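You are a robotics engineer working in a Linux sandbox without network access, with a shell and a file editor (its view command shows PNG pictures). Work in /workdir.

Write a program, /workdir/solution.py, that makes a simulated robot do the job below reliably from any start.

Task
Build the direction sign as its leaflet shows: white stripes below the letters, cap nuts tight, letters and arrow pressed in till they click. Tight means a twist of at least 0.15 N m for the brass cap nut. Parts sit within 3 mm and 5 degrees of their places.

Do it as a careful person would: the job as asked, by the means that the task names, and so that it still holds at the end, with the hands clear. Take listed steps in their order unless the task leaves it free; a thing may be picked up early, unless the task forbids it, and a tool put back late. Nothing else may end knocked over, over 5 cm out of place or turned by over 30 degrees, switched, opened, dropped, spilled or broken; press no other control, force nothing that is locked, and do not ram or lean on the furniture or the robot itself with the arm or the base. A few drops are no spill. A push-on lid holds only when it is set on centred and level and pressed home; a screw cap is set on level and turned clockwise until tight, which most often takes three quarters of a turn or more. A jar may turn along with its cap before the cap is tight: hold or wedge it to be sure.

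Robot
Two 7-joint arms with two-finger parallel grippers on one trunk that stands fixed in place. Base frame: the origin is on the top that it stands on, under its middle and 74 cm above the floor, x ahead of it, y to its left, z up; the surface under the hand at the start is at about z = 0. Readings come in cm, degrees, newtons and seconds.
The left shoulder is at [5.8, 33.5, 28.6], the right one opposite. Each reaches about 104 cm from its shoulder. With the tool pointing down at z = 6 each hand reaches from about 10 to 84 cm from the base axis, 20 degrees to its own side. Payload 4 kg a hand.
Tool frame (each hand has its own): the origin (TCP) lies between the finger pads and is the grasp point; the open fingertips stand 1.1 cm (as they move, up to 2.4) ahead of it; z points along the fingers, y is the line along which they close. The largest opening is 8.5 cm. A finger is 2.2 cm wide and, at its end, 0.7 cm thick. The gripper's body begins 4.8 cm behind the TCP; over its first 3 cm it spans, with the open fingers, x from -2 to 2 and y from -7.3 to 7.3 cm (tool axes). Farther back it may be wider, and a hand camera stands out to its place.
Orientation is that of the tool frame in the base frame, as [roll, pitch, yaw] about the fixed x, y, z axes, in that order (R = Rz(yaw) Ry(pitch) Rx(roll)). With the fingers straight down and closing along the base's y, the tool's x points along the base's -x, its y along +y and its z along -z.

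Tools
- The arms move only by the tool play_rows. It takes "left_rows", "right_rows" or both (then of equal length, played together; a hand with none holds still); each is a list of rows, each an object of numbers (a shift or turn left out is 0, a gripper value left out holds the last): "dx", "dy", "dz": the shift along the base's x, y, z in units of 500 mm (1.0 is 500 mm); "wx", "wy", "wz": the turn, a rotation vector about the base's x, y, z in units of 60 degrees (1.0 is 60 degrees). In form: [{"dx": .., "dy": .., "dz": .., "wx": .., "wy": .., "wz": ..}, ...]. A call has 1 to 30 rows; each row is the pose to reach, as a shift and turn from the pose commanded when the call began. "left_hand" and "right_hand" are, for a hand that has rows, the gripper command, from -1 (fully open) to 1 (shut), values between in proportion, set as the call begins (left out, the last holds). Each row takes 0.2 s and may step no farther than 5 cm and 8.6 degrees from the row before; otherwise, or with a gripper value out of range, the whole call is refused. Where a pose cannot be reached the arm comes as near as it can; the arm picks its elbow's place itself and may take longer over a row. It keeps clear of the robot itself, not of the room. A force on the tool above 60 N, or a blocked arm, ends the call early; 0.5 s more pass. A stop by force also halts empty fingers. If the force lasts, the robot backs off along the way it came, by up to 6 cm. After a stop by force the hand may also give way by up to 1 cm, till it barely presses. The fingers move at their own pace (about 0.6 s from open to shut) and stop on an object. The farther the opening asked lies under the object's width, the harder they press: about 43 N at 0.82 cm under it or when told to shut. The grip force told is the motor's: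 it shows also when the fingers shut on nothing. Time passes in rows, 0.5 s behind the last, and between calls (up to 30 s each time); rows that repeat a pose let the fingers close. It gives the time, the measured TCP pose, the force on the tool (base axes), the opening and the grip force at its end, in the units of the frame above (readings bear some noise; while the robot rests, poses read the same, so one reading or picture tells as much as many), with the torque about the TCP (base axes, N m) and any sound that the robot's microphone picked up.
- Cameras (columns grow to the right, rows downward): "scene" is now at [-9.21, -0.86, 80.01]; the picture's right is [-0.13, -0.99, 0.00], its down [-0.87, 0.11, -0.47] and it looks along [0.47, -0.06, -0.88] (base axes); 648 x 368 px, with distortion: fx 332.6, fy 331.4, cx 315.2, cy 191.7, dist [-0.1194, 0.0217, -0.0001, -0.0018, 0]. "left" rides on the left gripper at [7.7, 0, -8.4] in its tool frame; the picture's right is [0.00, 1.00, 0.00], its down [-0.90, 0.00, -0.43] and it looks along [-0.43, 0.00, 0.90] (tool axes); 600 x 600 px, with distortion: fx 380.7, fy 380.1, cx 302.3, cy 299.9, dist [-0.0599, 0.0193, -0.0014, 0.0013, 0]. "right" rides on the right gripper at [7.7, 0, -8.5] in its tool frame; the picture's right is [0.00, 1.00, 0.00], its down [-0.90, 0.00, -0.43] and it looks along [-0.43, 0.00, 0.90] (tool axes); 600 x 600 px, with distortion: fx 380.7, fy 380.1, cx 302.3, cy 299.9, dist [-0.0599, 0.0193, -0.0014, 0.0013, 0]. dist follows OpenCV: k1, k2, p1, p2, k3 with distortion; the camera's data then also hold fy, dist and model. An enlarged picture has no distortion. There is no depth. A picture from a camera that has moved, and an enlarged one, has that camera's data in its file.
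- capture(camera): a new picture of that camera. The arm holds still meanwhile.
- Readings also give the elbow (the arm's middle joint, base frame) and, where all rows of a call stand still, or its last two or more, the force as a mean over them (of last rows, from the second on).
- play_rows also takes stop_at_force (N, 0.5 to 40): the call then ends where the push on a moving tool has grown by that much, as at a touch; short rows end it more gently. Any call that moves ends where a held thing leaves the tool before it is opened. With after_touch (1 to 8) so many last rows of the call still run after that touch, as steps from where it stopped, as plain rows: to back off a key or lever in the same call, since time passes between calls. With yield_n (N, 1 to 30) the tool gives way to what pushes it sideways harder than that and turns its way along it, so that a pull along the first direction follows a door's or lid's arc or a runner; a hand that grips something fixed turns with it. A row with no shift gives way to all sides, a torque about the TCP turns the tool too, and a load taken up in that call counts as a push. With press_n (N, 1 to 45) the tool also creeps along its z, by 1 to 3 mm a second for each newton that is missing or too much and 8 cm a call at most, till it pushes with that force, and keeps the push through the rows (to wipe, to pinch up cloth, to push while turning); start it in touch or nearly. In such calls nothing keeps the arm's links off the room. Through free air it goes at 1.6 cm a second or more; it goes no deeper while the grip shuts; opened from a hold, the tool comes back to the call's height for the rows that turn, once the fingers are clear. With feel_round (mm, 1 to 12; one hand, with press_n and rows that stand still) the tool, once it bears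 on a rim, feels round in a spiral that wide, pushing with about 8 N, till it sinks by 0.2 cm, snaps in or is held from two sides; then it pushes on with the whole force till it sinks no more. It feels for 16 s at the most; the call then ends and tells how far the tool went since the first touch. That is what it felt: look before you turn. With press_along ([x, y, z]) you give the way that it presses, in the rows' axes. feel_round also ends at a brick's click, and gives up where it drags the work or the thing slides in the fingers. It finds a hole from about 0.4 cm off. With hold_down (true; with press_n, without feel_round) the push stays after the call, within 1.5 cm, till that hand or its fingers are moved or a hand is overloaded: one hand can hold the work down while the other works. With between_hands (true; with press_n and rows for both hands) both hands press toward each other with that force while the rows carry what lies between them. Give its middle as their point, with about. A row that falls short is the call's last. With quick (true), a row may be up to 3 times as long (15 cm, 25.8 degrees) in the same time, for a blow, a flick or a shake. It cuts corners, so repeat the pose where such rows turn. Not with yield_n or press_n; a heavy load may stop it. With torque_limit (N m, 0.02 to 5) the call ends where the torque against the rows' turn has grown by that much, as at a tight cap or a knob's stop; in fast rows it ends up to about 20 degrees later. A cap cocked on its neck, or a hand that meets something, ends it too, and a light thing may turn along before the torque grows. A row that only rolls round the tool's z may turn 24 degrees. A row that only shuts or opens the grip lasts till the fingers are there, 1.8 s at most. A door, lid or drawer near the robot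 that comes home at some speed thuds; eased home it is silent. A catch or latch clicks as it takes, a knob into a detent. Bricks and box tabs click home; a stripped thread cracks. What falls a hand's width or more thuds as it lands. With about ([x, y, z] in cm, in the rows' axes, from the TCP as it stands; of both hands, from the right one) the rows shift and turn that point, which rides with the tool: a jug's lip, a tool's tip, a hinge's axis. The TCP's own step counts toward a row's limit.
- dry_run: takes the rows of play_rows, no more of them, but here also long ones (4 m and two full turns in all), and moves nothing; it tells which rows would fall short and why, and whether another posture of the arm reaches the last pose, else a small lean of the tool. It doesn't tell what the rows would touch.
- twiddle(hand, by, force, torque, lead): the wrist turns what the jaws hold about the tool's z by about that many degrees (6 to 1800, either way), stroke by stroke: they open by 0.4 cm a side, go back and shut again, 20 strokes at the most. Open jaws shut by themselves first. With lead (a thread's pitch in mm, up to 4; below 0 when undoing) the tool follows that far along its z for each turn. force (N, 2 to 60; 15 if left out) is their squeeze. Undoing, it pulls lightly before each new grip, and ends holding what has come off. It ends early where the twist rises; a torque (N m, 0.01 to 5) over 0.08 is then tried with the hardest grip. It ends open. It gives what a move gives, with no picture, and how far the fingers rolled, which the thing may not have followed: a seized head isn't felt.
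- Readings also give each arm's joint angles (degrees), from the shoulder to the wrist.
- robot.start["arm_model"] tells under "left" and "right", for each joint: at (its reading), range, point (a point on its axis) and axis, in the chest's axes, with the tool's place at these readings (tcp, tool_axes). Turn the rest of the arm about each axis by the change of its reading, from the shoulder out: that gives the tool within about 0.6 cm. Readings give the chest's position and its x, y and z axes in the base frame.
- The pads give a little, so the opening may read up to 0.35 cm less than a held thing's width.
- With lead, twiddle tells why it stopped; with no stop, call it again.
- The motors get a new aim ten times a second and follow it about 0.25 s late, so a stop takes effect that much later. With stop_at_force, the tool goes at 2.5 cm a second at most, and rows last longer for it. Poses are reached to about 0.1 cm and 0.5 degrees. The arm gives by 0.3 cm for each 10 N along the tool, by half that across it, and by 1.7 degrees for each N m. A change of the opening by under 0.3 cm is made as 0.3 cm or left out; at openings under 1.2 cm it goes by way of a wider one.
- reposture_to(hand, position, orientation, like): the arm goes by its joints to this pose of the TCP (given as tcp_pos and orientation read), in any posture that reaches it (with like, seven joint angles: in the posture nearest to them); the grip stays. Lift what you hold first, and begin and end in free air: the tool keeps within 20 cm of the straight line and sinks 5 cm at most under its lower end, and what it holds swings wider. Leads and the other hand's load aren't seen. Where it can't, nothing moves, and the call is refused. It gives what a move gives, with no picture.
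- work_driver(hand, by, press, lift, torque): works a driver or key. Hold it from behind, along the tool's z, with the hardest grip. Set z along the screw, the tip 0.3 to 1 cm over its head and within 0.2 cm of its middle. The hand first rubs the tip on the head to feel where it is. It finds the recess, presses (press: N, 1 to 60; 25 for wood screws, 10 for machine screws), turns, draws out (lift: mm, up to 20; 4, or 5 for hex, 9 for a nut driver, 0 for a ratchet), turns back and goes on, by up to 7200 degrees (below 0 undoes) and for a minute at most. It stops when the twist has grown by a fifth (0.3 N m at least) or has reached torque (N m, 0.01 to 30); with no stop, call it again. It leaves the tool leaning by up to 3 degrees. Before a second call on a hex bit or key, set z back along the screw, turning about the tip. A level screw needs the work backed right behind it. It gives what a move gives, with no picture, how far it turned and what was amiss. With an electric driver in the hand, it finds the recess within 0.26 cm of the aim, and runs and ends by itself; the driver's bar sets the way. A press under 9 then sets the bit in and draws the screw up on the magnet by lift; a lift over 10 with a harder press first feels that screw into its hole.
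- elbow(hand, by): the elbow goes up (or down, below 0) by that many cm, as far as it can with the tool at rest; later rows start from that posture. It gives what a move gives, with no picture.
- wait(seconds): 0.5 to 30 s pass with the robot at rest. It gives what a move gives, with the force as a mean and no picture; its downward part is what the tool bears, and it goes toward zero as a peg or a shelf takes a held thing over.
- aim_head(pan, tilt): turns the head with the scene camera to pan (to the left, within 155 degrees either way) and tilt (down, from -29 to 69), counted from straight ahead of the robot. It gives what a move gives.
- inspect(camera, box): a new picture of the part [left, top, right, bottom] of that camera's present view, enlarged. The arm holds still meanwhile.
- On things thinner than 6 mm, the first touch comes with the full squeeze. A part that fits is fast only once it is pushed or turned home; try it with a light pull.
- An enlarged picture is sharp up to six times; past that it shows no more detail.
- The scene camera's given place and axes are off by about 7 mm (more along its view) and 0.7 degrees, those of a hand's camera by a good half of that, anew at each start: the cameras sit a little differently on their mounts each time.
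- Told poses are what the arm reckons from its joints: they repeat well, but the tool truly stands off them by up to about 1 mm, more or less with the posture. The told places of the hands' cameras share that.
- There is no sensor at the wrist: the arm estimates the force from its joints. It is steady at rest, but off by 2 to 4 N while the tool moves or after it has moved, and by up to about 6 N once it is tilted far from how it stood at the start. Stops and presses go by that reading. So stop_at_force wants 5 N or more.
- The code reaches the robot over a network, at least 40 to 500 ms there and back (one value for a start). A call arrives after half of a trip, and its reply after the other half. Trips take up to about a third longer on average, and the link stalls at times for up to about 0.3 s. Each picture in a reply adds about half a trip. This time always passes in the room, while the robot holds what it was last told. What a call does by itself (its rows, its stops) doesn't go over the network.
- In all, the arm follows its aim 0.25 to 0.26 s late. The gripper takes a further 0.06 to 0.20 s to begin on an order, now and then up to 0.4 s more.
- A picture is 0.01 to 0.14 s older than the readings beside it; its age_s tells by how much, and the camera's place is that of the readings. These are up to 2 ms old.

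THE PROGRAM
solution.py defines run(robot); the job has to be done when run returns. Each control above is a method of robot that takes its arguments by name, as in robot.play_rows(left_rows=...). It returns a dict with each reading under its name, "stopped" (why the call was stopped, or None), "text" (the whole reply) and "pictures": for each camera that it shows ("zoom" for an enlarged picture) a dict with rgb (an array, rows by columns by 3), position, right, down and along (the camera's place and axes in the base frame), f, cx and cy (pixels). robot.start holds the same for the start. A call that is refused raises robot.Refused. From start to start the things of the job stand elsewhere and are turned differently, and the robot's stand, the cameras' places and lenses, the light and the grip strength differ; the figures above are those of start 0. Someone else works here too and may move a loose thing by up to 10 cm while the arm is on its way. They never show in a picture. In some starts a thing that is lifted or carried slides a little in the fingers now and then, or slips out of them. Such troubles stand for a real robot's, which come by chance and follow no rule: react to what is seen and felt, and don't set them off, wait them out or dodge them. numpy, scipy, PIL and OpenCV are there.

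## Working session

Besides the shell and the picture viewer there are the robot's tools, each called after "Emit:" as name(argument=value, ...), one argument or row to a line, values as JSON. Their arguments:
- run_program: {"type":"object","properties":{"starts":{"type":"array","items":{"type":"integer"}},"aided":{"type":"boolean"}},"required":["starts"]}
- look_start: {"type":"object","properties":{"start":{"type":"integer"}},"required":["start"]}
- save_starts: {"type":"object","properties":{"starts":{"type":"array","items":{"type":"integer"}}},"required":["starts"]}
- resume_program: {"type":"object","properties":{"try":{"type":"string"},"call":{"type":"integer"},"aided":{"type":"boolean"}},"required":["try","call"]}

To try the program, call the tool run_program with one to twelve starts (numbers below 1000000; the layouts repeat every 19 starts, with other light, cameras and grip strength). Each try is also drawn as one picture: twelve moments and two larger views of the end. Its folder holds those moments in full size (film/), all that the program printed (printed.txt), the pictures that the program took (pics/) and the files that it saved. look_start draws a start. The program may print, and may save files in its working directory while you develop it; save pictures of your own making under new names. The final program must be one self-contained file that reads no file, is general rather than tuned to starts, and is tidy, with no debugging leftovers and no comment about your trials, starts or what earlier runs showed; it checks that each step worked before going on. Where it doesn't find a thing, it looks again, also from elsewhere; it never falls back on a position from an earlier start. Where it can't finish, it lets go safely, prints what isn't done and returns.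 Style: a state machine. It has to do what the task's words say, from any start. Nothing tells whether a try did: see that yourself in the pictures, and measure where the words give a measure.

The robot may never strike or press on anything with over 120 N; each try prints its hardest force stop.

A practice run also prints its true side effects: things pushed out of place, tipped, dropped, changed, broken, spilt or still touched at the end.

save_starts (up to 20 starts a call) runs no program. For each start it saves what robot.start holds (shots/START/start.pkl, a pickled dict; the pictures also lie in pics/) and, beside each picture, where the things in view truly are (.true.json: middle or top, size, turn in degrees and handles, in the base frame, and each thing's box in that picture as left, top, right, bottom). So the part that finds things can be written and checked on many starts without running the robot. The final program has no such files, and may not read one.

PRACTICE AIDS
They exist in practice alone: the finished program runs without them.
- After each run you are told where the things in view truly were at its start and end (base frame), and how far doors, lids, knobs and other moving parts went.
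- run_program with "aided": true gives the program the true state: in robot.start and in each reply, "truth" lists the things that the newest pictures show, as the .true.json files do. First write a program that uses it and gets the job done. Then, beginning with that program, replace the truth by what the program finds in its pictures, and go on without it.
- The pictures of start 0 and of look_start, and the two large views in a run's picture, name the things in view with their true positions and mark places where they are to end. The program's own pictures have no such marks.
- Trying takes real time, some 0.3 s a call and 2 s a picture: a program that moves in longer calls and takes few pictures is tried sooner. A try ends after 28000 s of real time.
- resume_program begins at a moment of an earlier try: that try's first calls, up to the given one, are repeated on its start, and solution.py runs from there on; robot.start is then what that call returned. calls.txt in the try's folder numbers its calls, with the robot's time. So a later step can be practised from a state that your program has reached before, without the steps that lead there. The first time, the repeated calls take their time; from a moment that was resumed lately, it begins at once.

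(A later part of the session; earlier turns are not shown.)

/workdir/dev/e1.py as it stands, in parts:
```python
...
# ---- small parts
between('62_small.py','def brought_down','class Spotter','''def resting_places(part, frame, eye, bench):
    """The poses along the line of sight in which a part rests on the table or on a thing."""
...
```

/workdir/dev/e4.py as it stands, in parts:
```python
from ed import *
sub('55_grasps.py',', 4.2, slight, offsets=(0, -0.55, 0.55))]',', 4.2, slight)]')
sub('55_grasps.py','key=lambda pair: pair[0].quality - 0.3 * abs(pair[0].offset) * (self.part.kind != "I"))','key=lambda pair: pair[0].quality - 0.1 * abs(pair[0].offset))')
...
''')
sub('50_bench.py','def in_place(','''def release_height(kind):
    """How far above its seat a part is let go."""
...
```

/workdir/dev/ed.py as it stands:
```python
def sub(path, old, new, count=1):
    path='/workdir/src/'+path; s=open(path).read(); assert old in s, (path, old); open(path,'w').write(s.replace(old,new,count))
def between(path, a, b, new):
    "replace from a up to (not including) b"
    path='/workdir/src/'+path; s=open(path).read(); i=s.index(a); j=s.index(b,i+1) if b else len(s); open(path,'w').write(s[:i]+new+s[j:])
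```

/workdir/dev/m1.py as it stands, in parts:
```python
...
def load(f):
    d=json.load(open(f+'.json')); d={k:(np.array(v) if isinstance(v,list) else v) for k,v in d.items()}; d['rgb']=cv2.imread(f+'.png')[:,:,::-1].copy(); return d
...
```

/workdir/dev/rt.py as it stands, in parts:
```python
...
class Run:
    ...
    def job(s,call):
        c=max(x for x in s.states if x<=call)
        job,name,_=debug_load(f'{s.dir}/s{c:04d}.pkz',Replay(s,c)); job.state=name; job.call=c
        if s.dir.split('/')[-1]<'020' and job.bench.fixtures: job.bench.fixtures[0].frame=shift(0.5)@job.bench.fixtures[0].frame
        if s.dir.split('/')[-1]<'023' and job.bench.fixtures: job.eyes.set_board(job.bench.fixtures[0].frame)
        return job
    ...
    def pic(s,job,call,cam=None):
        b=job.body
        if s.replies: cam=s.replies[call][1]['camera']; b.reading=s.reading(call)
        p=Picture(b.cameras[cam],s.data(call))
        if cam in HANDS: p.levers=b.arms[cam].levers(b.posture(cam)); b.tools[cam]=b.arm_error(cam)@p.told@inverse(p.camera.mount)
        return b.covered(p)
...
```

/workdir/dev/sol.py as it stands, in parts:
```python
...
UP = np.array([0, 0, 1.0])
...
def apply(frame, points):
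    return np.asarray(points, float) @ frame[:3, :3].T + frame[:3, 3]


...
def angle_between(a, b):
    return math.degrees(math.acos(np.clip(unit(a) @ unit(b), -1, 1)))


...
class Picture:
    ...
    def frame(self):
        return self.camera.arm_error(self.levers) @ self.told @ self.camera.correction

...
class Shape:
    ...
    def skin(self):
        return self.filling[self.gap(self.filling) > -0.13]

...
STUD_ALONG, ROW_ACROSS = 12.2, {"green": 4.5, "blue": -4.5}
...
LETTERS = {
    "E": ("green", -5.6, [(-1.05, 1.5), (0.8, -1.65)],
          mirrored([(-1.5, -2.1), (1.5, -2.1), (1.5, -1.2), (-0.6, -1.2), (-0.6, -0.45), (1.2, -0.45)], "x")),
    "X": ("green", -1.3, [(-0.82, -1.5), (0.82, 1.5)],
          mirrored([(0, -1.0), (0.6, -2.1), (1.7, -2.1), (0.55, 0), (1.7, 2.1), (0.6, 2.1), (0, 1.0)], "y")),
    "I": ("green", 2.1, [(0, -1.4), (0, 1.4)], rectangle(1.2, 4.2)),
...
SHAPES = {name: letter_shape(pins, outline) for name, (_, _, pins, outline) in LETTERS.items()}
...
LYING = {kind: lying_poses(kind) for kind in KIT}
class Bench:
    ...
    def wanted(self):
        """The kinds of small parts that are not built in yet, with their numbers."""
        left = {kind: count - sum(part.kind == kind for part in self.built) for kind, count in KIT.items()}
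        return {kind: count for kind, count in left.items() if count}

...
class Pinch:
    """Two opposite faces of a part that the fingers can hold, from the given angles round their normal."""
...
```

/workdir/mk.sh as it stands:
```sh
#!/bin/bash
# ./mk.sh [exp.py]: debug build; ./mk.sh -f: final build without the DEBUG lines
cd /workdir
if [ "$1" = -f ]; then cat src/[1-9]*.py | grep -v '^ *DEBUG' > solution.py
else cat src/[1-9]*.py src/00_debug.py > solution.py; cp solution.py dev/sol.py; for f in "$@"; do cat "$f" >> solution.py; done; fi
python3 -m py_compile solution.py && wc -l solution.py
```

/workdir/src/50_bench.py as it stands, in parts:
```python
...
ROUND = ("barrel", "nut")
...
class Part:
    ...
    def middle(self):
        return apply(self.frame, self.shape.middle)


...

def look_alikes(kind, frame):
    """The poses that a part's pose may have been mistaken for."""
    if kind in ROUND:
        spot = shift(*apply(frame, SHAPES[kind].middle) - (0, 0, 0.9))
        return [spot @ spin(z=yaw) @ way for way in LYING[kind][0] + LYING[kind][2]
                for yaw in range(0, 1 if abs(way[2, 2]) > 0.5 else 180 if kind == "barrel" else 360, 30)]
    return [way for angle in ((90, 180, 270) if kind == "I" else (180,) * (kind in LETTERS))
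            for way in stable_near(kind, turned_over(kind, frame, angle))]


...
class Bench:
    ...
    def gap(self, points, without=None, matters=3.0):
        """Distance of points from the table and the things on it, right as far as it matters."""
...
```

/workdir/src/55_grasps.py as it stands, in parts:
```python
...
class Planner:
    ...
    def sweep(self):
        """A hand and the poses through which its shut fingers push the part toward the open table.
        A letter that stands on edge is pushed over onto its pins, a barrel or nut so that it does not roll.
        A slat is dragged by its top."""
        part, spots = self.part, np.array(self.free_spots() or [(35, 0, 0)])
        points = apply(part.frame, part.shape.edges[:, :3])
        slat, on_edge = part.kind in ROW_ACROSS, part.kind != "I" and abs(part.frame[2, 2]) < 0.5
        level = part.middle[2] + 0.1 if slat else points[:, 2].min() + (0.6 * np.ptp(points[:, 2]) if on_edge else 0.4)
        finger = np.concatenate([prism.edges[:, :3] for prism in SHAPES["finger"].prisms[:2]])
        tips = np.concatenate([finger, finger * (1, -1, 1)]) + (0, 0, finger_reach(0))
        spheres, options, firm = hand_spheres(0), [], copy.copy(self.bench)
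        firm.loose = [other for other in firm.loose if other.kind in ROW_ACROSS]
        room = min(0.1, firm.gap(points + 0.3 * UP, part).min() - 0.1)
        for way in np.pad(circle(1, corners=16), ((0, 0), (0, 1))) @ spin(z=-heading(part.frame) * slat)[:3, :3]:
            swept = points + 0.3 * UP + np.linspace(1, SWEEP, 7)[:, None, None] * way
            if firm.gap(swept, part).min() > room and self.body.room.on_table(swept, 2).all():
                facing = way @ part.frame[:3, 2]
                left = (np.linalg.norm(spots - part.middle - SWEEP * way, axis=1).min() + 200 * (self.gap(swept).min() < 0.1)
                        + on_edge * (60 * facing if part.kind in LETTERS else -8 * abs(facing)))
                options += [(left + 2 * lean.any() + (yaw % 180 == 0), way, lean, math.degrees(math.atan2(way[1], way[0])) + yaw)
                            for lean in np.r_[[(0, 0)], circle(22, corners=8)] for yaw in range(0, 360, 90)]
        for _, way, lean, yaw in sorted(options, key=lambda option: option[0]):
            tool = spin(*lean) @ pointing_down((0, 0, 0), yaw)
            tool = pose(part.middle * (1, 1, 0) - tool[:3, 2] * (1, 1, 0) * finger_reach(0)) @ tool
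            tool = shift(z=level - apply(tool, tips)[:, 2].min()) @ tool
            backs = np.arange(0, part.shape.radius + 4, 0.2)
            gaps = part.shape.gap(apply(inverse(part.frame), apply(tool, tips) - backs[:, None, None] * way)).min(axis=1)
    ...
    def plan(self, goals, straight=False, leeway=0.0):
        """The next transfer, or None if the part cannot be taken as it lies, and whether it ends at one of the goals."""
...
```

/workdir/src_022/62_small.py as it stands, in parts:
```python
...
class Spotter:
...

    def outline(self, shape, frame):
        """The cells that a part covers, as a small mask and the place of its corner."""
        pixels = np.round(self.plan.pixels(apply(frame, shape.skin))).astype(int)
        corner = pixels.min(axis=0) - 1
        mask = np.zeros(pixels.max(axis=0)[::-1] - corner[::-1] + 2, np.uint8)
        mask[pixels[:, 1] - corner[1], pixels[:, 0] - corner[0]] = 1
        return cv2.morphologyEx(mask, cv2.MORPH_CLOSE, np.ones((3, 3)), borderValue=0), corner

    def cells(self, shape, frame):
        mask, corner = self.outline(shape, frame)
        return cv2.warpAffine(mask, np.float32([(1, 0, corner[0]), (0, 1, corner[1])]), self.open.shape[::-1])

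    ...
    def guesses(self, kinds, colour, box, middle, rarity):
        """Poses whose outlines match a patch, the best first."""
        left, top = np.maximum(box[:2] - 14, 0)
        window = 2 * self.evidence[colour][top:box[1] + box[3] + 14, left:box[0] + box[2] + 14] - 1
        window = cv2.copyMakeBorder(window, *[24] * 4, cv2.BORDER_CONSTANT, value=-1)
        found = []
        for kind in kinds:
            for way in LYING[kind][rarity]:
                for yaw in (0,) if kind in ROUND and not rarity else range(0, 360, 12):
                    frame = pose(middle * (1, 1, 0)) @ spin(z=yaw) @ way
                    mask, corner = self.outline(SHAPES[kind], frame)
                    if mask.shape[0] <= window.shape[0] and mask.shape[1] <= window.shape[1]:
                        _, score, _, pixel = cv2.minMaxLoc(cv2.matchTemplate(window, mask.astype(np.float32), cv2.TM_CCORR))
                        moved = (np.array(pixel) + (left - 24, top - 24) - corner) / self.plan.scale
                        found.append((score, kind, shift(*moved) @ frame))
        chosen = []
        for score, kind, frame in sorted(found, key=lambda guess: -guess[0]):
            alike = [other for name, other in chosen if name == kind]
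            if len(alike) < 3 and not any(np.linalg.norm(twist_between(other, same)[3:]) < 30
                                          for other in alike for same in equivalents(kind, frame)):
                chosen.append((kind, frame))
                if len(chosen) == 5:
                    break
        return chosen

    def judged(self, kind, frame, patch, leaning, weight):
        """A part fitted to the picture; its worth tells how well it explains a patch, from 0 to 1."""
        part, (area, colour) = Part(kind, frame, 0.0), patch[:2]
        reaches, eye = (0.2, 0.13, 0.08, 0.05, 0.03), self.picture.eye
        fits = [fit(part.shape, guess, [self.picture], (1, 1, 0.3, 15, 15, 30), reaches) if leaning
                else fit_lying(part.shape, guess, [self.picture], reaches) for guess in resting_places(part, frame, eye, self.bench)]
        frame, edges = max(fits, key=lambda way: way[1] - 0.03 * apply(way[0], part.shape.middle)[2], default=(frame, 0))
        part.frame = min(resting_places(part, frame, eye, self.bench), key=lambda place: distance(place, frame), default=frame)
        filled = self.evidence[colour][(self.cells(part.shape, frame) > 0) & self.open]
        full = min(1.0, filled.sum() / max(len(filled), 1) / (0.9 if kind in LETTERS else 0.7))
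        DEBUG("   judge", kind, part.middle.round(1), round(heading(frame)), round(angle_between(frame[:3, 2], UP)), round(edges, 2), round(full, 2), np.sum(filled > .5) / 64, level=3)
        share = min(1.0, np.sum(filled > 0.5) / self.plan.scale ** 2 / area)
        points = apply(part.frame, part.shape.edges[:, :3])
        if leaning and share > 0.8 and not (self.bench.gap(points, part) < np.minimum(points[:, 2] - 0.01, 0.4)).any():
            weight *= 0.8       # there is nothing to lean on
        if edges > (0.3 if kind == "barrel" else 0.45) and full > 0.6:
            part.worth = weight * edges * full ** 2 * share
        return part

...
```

View /workdir/view/a.png

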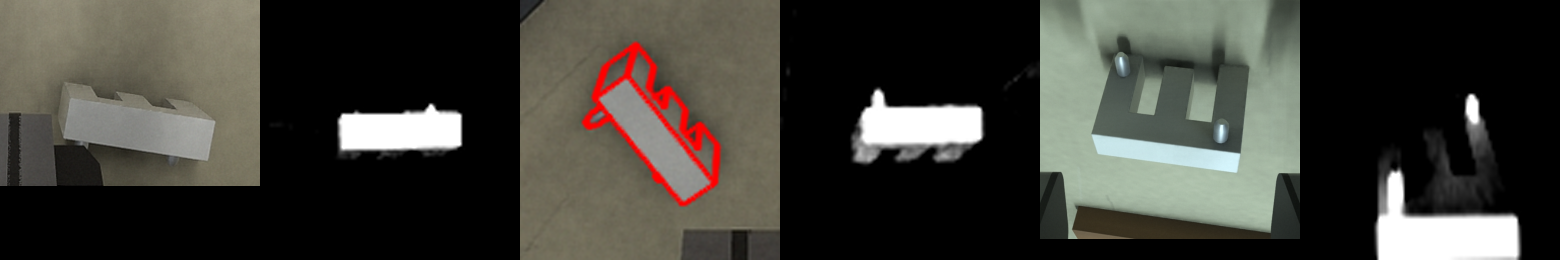

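```bash
cd /workdir/dev && python3 - <<'E'
from ed import *
between('62_small.py','''    def outline(self, shape, frame):''','''        corner = pixels.min''','''    def outline(self, shape, frame, top=False):
        """The cells that a part covers, or its upper faces alone, as a small mask and the place of its corner."""
        points = shape.skin[shape.gap(shape.skin + 0.2 * frame[2, :3]) > 0.03] if top else shape.skin
        pixels = np.round(self.plan.pixels(apply(frame, points))).astype(int)
''')
sub('62_small.py','''    def cells(self, shape, frame):
        mask, corner = self.outline(shape, frame)
''','''    def cells(self, shape, frame, top=False):
        mask, corner = self.outline(shape, frame, top)
''')
sub('62_small.py','''                    mask, corner = self.outline(SHAPES[kind], frame)
''','''                    mask, corner = self.outline(SHAPES[kind], frame, on_edge(kind, frame))
''')
sub('62_small.py','''                if len(chosen) == 5:''','''                if len(chosen) == (5, 5, 10)[rarity]:''')
sub('62_small.py','''            if len(alike) < 3 and''','''            if len(alike) < (3, 3, 5)[rarity] and''')
sub('62_small.py','''        full = min(1.0, filled.sum() / max(len(filled), 1) / (0.9 if kind in LETTERS else 0.7))
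''','''        lit = self.evidence[colour][(self.cells(part.shape, frame, on_edge(kind, frame)) > 0) & self.open]
        full = min(1.0, lit.sum() / max(len(lit), 1) / (0.9 if kind in LETTERS else 0.7))
''')
sub('50_bench.py','''def look_alikes(''','''def on_edge(kind, frame):
    """Whether a letter stands on one of its narrow sides."""
    return kind in LETTERS and kind != "I" and abs(frame[2, 2]) < 0.7


def look_alikes(''')
sub('55_grasps.py','''        slat, on_edge = part.kind in ROW_ACROSS, part.kind != "I" and abs(part.frame[2, 2]) < 0.5
        level = part.middle[2] + 0.1 if slat else points[:, 2].min() + (0.6 * np.ptp(points[:, 2]) if on_edge else 0.4)
''','''        slat, standing = part.kind in ROW_ACROSS, on_edge(part.kind, part.frame)
        level = part.middle[2] + 0.1 if slat else points[:, 2].min() + (0.6 * np.ptp(points[:, 2]) if standing else 0.4)
''')
sub('55_grasps.py','''+ on_edge * (60 * facing if part.kind in LETTERS else -8 * abs(facing)))''','''+ 60 * standing * facing - 8 * (part.kind in ROUND) * abs(facing))''')
E
cd .. && ./mk.sh && cd dev && D=2 python3 q43.py 022_start13 E 760 762 1638 | cut -c1-150 | head -50;  W=170 ./L 022_start13 1345 1370 | grep -vE "==|reposture|large|seen scene$|leaflet"; W=170 ./L 022_start9 620 720 | grep -vE "==|reposture|large|seen scene$|leaflet" | tail -40
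```

```text
2824 solution.py
760 {'name': 'white letter e', 'centre': [44.0, 7.4, 1.5], 'size': [3.0, 4.2, 2.0], 'yaw': 89.0, 'tilt': 90, 'foot_top_z': [0.0, 3.0]}
[]
762 {'name': 'white letter e', 'centre': [44.0, 7.4, 1.5], 'size': [3.0, 4.2, 2.0], 'yaw': 89.0, 'tilt': 90, 'foot_top_z': [0.0, 3.0]}
  blob white [44.3  7.3  1. ] 7.3
  -> ('E', 0.39)
[('E', array([43.9,  7.7,  1.5]), 90, 0.39)]
1638 {'name': 'white letter e', 'centre': [44.0, 7.4, 1.5], 'size': [3.0, 4.2, 2.0], 'yaw': 89.0, 'tilt': 90, 'foot_top_z': [0.0, 3.0]}
  blob white [44.5 11.5  1. ] 10.5
  -> None
[]
[1347 3024s] gripped 4.19 37.5 [-0.1 0.8 0.4] [ 0.053 -0.048 -0.035 -0.298 -0.163 -0.083]
[1350 3029s] TESTDROP X [26.3 25.4 13.5]
[1350 3029s] TROUBLE test drop [26.3 25.4 13.5] 8.35
[1353 3032s] seen right ('X', [30.9, 23.8, 2.2], 0.91)
[1353 3032s] plan X [30.9 23.8 2.2] right final [35.5 -0.4 3.6] 0 cost 0.5 grasp 4.2 0 0 0.45 0.83
[1355 3036s] seen right ('X', [31.0, 23.8, 2.2], 0.92)
[1355 3036s] plan X [31. 23.8 2.2] right final [35.5 -0.4 3.6] 0 cost 0.5 grasp 4.2 0 0 0.45 0.83
[1357 3038s] refined X [30.975 23.849 1.996] [ 0.03 0. 0.95 -0.01 179.98 0.01] [1. 0.9] [ 217. -34. -103. 238. 201. 201. 201. 201.] 3 1 tilt 180
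[1357 3038s] plan X [31. 23.8 2. ] right by way of [46.3 -0.5 1.7] 90 cost 6.7 grasp 4.2 -135 0 -0.75 0.47
[1361 3048s] refined X [30.98 23.842 1.998] [ 0. 0.01 -0. -0.04 0.04 -0.01] [1. 0.93] [ 249. -147. 171. -145. -174. 232. 232.] 1 4 tilt 180
[1364 3054s] gripped 4.19 37.8 [-0.5 0. 1.3] [-0.048 -0.077 -0.013 -0.197 0.155 -0.043]
[1369 3064s] in hand X [ 0.257 0.066 -0.119 -0.084 0.279 0.009] 0.9 opening 4.19
[645 1183s] plate [ 34.217 -13.493 -0.028] -91.03 [ 0.016 -0.007 -0.022 0. 0.008 0.037] 0.87 0.88
[645 1183s] seat green [ 0.005 -0. -0.009 0.001 0.015 0.022] 0.95
[650 1188s] over the seat [-0.05 -0.052 -0.029 -0.114 0.309 -0.15 ] [-1.4 -1.7 1.1]
[651 1190s] inserted I height 0.454 False [-1.3 -3.1 3.2] [-0.061 -0.041 0.051 -0.051 0.009 -0.072]
[654 1192s] seated I [ 0.028 0.014 0.104 -0.044 -0.468 -0.076] 0.86 [ 34.192 -13.481 -0.035] -91.06
[657 1198s] touch [0.045 0.014 0.094] [ 0.8 -0.7 4.4]
[658 1201s] > play_rows ['heard: snap']
[658 1201s] pressed [ 0.085 -0.006 -0.036] [-9.4 12.2 45.7] 1
[662 1204s] seated I [ 0.011 -0.002 -0.006 -0.133 -0.394 -0.004] 0.98 [ 34.209 -13.463 -0.035] -91.03
[662 1204s] plan E [24.6 30. 1.3] right final [38.8 -7.9 3.6] 0 cost 1.6 grasp 4.2 -12 0 0.25 0.72
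[666 1215s] seen right ('E', [24.6, 29.9, 1.3], 0.81)
[666 1215s] plan E [24.6 29.9 1.3] right final [38.8 -7.9 3.6] 0 cost 1.6 grasp 4.2 -12 0 0.25 0.72
[668 1218s] refined E [24.576 29.869 1.253] [ 0.02 0. -0.05 0.02 -0.01 -0.02] [0.99 0.88] [-102. 221. -184. 208. 209. 209.] 2 1 tilt 18
[671 1223s] gripped 4.2 40.3 [ 0.5 -2.4 -0.5] [-0.01 -0.026 0.011 0.067 -0.115 -0.006]
[675 1230s] in hand E [ 0.092 -0.044 0.062 0.042 0.439 -0.158] 0.89 opening 4.2
[676 1230s] plate [ 34.105 -13.52 0.074] -90.92 [ 0.059 -0.103 0.109 -0.071 -0.038 0.117] 0.64 0.65
[679 1233s] in hand E [ 0.003 -0.003 0.011 0.058 0.254 0.055] 0.92 opening 4.2
[680 1233s] plate [ 34.1 -13.522 0.055] -90.97 [ 0.003 -0.005 -0.018 -0.116 0.009 -0.056] 0.73 0.75
[680 1233s] seat green [-0.001 0. -0.002 0. -0.001 0.043] 0.89
[682 1236s] over the seat [-0.01 -0.027 -0.003 0.116 0.267 0.044] [-2.1 -2.6 -0.1]
[683 1238s] inserted E height 0.161 False [-0.5 -2.3 -1. ] [ 0.019 -0.067 0.004 0.116 0.267 0.044]
[686 1240s] seated E [-0.036 -0.004 0.134 0.637 -0.085 -0.249] 0.95 [ 34.109 -13.546 0.053] -91.0
[689 1245s] touch [ 0.009 -0.013 0.059] [-0.1 -0.1 3.4]
[690 1248s] > play_rows ['heard: snap']
[690 1248s] pressed [ 0.009 -0.033 -0.081] [-9.4 -7.8 46. ] 1
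[693 1250s] seated E [-0.001 -0.007 0.009 0.213 -0.353 -0.036] 0.94 [ 34.109 -13.532 0.054] -90.99
[693 1250s] plan X [18.6 3.6 1.4] left by way of [22. 6. 0.8] 0 cost 3.9 grasp 3.4 0 0 0.6 1.0
[697 1263s] seen left ('X', [18.7, 3.6, 1.4], 0.86)
[697 1263s] plan X [18.7 3.6 1.4] left final [ 38.6 -12.3 3.6] 0 cost 1.3 grasp 4.2 -12 0 0.25 0.74
[699 1267s] refined X [18.684 3.587 1.306] [ 0.01 -0.01 -0.05 -0.01 -0.01 0.02] [0.98 0.97] [-118. 261. -225. 247. 246. 246.] 2 1 tilt 18
[702 1272s] gripped 4.2 40.6 [-1.1 -1.1 3.7] [ 0.018 0.034 -0.038 0.286 -0.037 0.015]
[707 1283s] > play_rows ['heard: thud']
[707 1283s] TESTDROP X [ 36.2 -10.1 14.9]
[707 1283s] TROUBLE test drop [ 36.2 -10.1 14.9] 8.44
[709 1285s] seated X [ 0.003 0.005 0.212 -0.652 0.683 0.001] 0.2 [ 34.22 -13.531 0.049] -91.02
[711 1287s] plate [ 34.204 -13.467 -0.013] -91.15 [-0.064 -0.016 -0.062 0.327 0.019 -0.128] 0.75 0.74
[713 1289s] seated X [-0.009 -0.012 0.412 2.122 -0.325 0.041] 0.2 [ 34.247 -13.53 -0.016] -91.13
[715 1290s] seen left ('arrow', [35.4, -11.8, 4.2], 0.32)
[717 1303s] seen left
[717 1303s] TROUBLE the X is not in its seat [34.3 -5.7 29.1] 0.0
```

```bash
cd /workdir/dev && D=3 python3 q43.py 022_start13 E 1638 | cut -c1-150 | tail -12; python3 - <<'E'
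from rt import *
print([(round(angle_between(w[:3,2],UP)),w[2,:2].round(1)) for w in LYING['E'][2]])
r=Run('022_start13'); j=r.job(1638); p=r.pic(j,1638); print(p.eye, j.bench.wanted())
E
```

```text
   judge E [44.1  7.3  1.5] 151 90 0.45 0.67 7.234375
   judge E [44.1  6.5  1.5] 180 90 0.42 0.28 2.765625
   judge C [44.   6.1  1.6] 152 90 0.38 0.21 1.65625
   judge C [44.  10.   1.5] -43 28 0.37 0.7 8.546875
   judge C [44.2  6.2  1.6] -24 90 0.3 0.18 1.6875
   judge T [44.  11.5  0.6] -91 180 0.27 0.65 8.53125
   judge E [43.6  6.7  1.5] 4 90 0.38 0.42 3.84375
   judge arrow [44.   6.6  1.6] 37 90 0.33 0.32 1.984375
   judge T [44.  11.1  0.6] 96 180 0.21 0.59 7.46875
   judge E [44.1  7.3  1.5] -20 90 0.43 0.73 8.34375
  -> None
[]
[(67, array([0. , 0.9])), (67, array([0.9, 0. ])), (90, array([0., 1.])), (90, array([1., 0.])), (90, array([-1.,  0.])), (90, array([ 0., -1.])), (180, array([-0.,  0.]))]
[42.137 -5.092  9.627] {'E': 1, 'T': 1, 'W': 1, 'C': 1, 'arrow': 1}
```

```bash
cd /workdir && free -m | head -2; ls; ls looks 2>/dev/null | head; python3 - <<'E'
import json,glob
for s in (0,5,6,1,12,11):
    j=json.load(open(f'shots/{s}/pics/000_scene.true.json')); 
    for t in (j if isinstance(j,list) else j['things']):
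        if 'plate' in t['name']: print(s,t)
E
```

```text
               total        used        free      shared  buff/cache   available
Mem:            3984         376        3039          13         828        3608
__pycache__
dev
exp
mk.sh
pics
runs
shots
solution.py
src
src_022
start0
view
0 {'name': 'dark sign backplate', 'centre': [33.3, -9.1, 2.2], 'size': [31.0, 18.0, 4.3], 'yaw': -91.0, 'tilt': 0, 'foot_top_z': [0.0, 4.3], 'box': [263, 159, 387, 230]}
5 {'name': 'dark sign backplate', 'centre': [34.9, -18.4, 2.2], 'size': [31.0, 18.0, 4.3], 'yaw': 93.0, 'tilt': 0, 'foot_top_z': [0.0, 4.3], 'box': [243, 135, 369, 227]}
6 {'name': 'dark sign backplate', 'centre': [21.8, -14.0, 2.2], 'size': [31.0, 18.0, 4.3], 'yaw': 96.0, 'tilt': 0, 'foot_top_z': [0.0, 4.3], 'box': [282, 167, 400, 246]}
1 {'name': 'dark sign backplate', 'centre': [29.8, -27.8, 2.2], 'size': [31.0, 18.0, 4.3], 'yaw': -17.0, 'tilt': 0, 'foot_top_z': [0.0, 4.3], 'box': [312, 121, 392, 225]}
12 {'name': 'dark sign backplate', 'centre': [22.4, -0.3, 2.2], 'size': [31.0, 18.0, 4.3], 'yaw': -3.0, 'tilt': 0, 'foot_top_z': [0.0, 4.3], 'box': [291, 163, 364, 265]}
11 {'name': 'dark sign backplate', 'centre': [27.3, 4.1, 2.2], 'size': [31.0, 18.0, 4.3], 'yaw': -63.0, 'tilt': 0, 'foot_top_z': [0.0, 4.3], 'box': [248, 167, 386, 266]}
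```

Emit:
look_start(
  start=5,
)

```text
clock: 0.0
left_tcp_pos: [44.03, 13.15, 29.23]
left_orientation: [-180.0, 0.1, 179.9]
left_force: [0.0, 0.0, 0.0]
left_ft_torque: [0.0, 0.0, 0.0]
left_gripper_width: 8.51
left_finger_force: 0.1
left_joint angles: [5.8, 20.2, -30.5, 87.6, 10.5, 74.9, 142.7]
left_elbow: [20.2, 32.2, 68.19]
right_tcp_pos: [42.82, -16.77, 27.87]
right_orientation: [180.0, 0.0, 180.0]
right_force: [0.0, 0.0, 0.0]
right_ft_torque: [0.0, 0.0, 0.0]
right_gripper_width: 8.51
right_finger_force: 0.1
right_joint angles: [-10.0, 20.4, -46.2, 93.8, 15.3, 72.4, 140.9]
right_elbow: [19.88, -36.19, 68.19]
chest position: [-0.02, 0.01, 28.59]
chest axes: [[1.0, 0.0, 0.0], [0.0, 1.0, 0.0], [0.0, 0.0, 1.0]]
head pan, tilt: [-24.3, 61.2]
pictures: runs/023_start5/pics/000_scene.png, runs/023_start5/pics/000_right.png, runs/023_start5/pics/000_left.png
```

View /workdir/runs/023_start5/pics/000_scene.png

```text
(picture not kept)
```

```bash
cd /workdir
./mk.sh && cd dev && timeout 500 python3 plan2.py 0 8 12 15 | cut -c1-300
```

```text
2824 solution.py
0 (-91, -91.0) True I[49 37]c6.6w4.2a-50q0.44 23
8 (-92, -92.0) True I[42  7]c4.9w4.2a-45q0.54 W[40 29]c6.4w5.2a0q0.33 20
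12 (-3, -3.0) True nut>[ 37 -15]c0.2w2.19a0q0.83 nut>[42  0]c0.2w2.19a0q0.83 nut>[42 -8]c0.2w2.19a0q0.83 nut>[ 23 -20]c0.3w2.19a0q0.83 nut>[42  0]c0.2w2.19a0q0.83 nut>[42 -8]c0.2w2.19a0q0.83 I[51 30]c4.7w4.2a40q0.56 T[17 36]c5.9w4.2a12q0.27 47
15 (-98, -98.0) True I>[20  9]c5.8w1.2a0q0.83 I[36 -4]c4.5w4.2a40q0.56 W[11 -2]c6.7w5.2a-45q0.69 18
```

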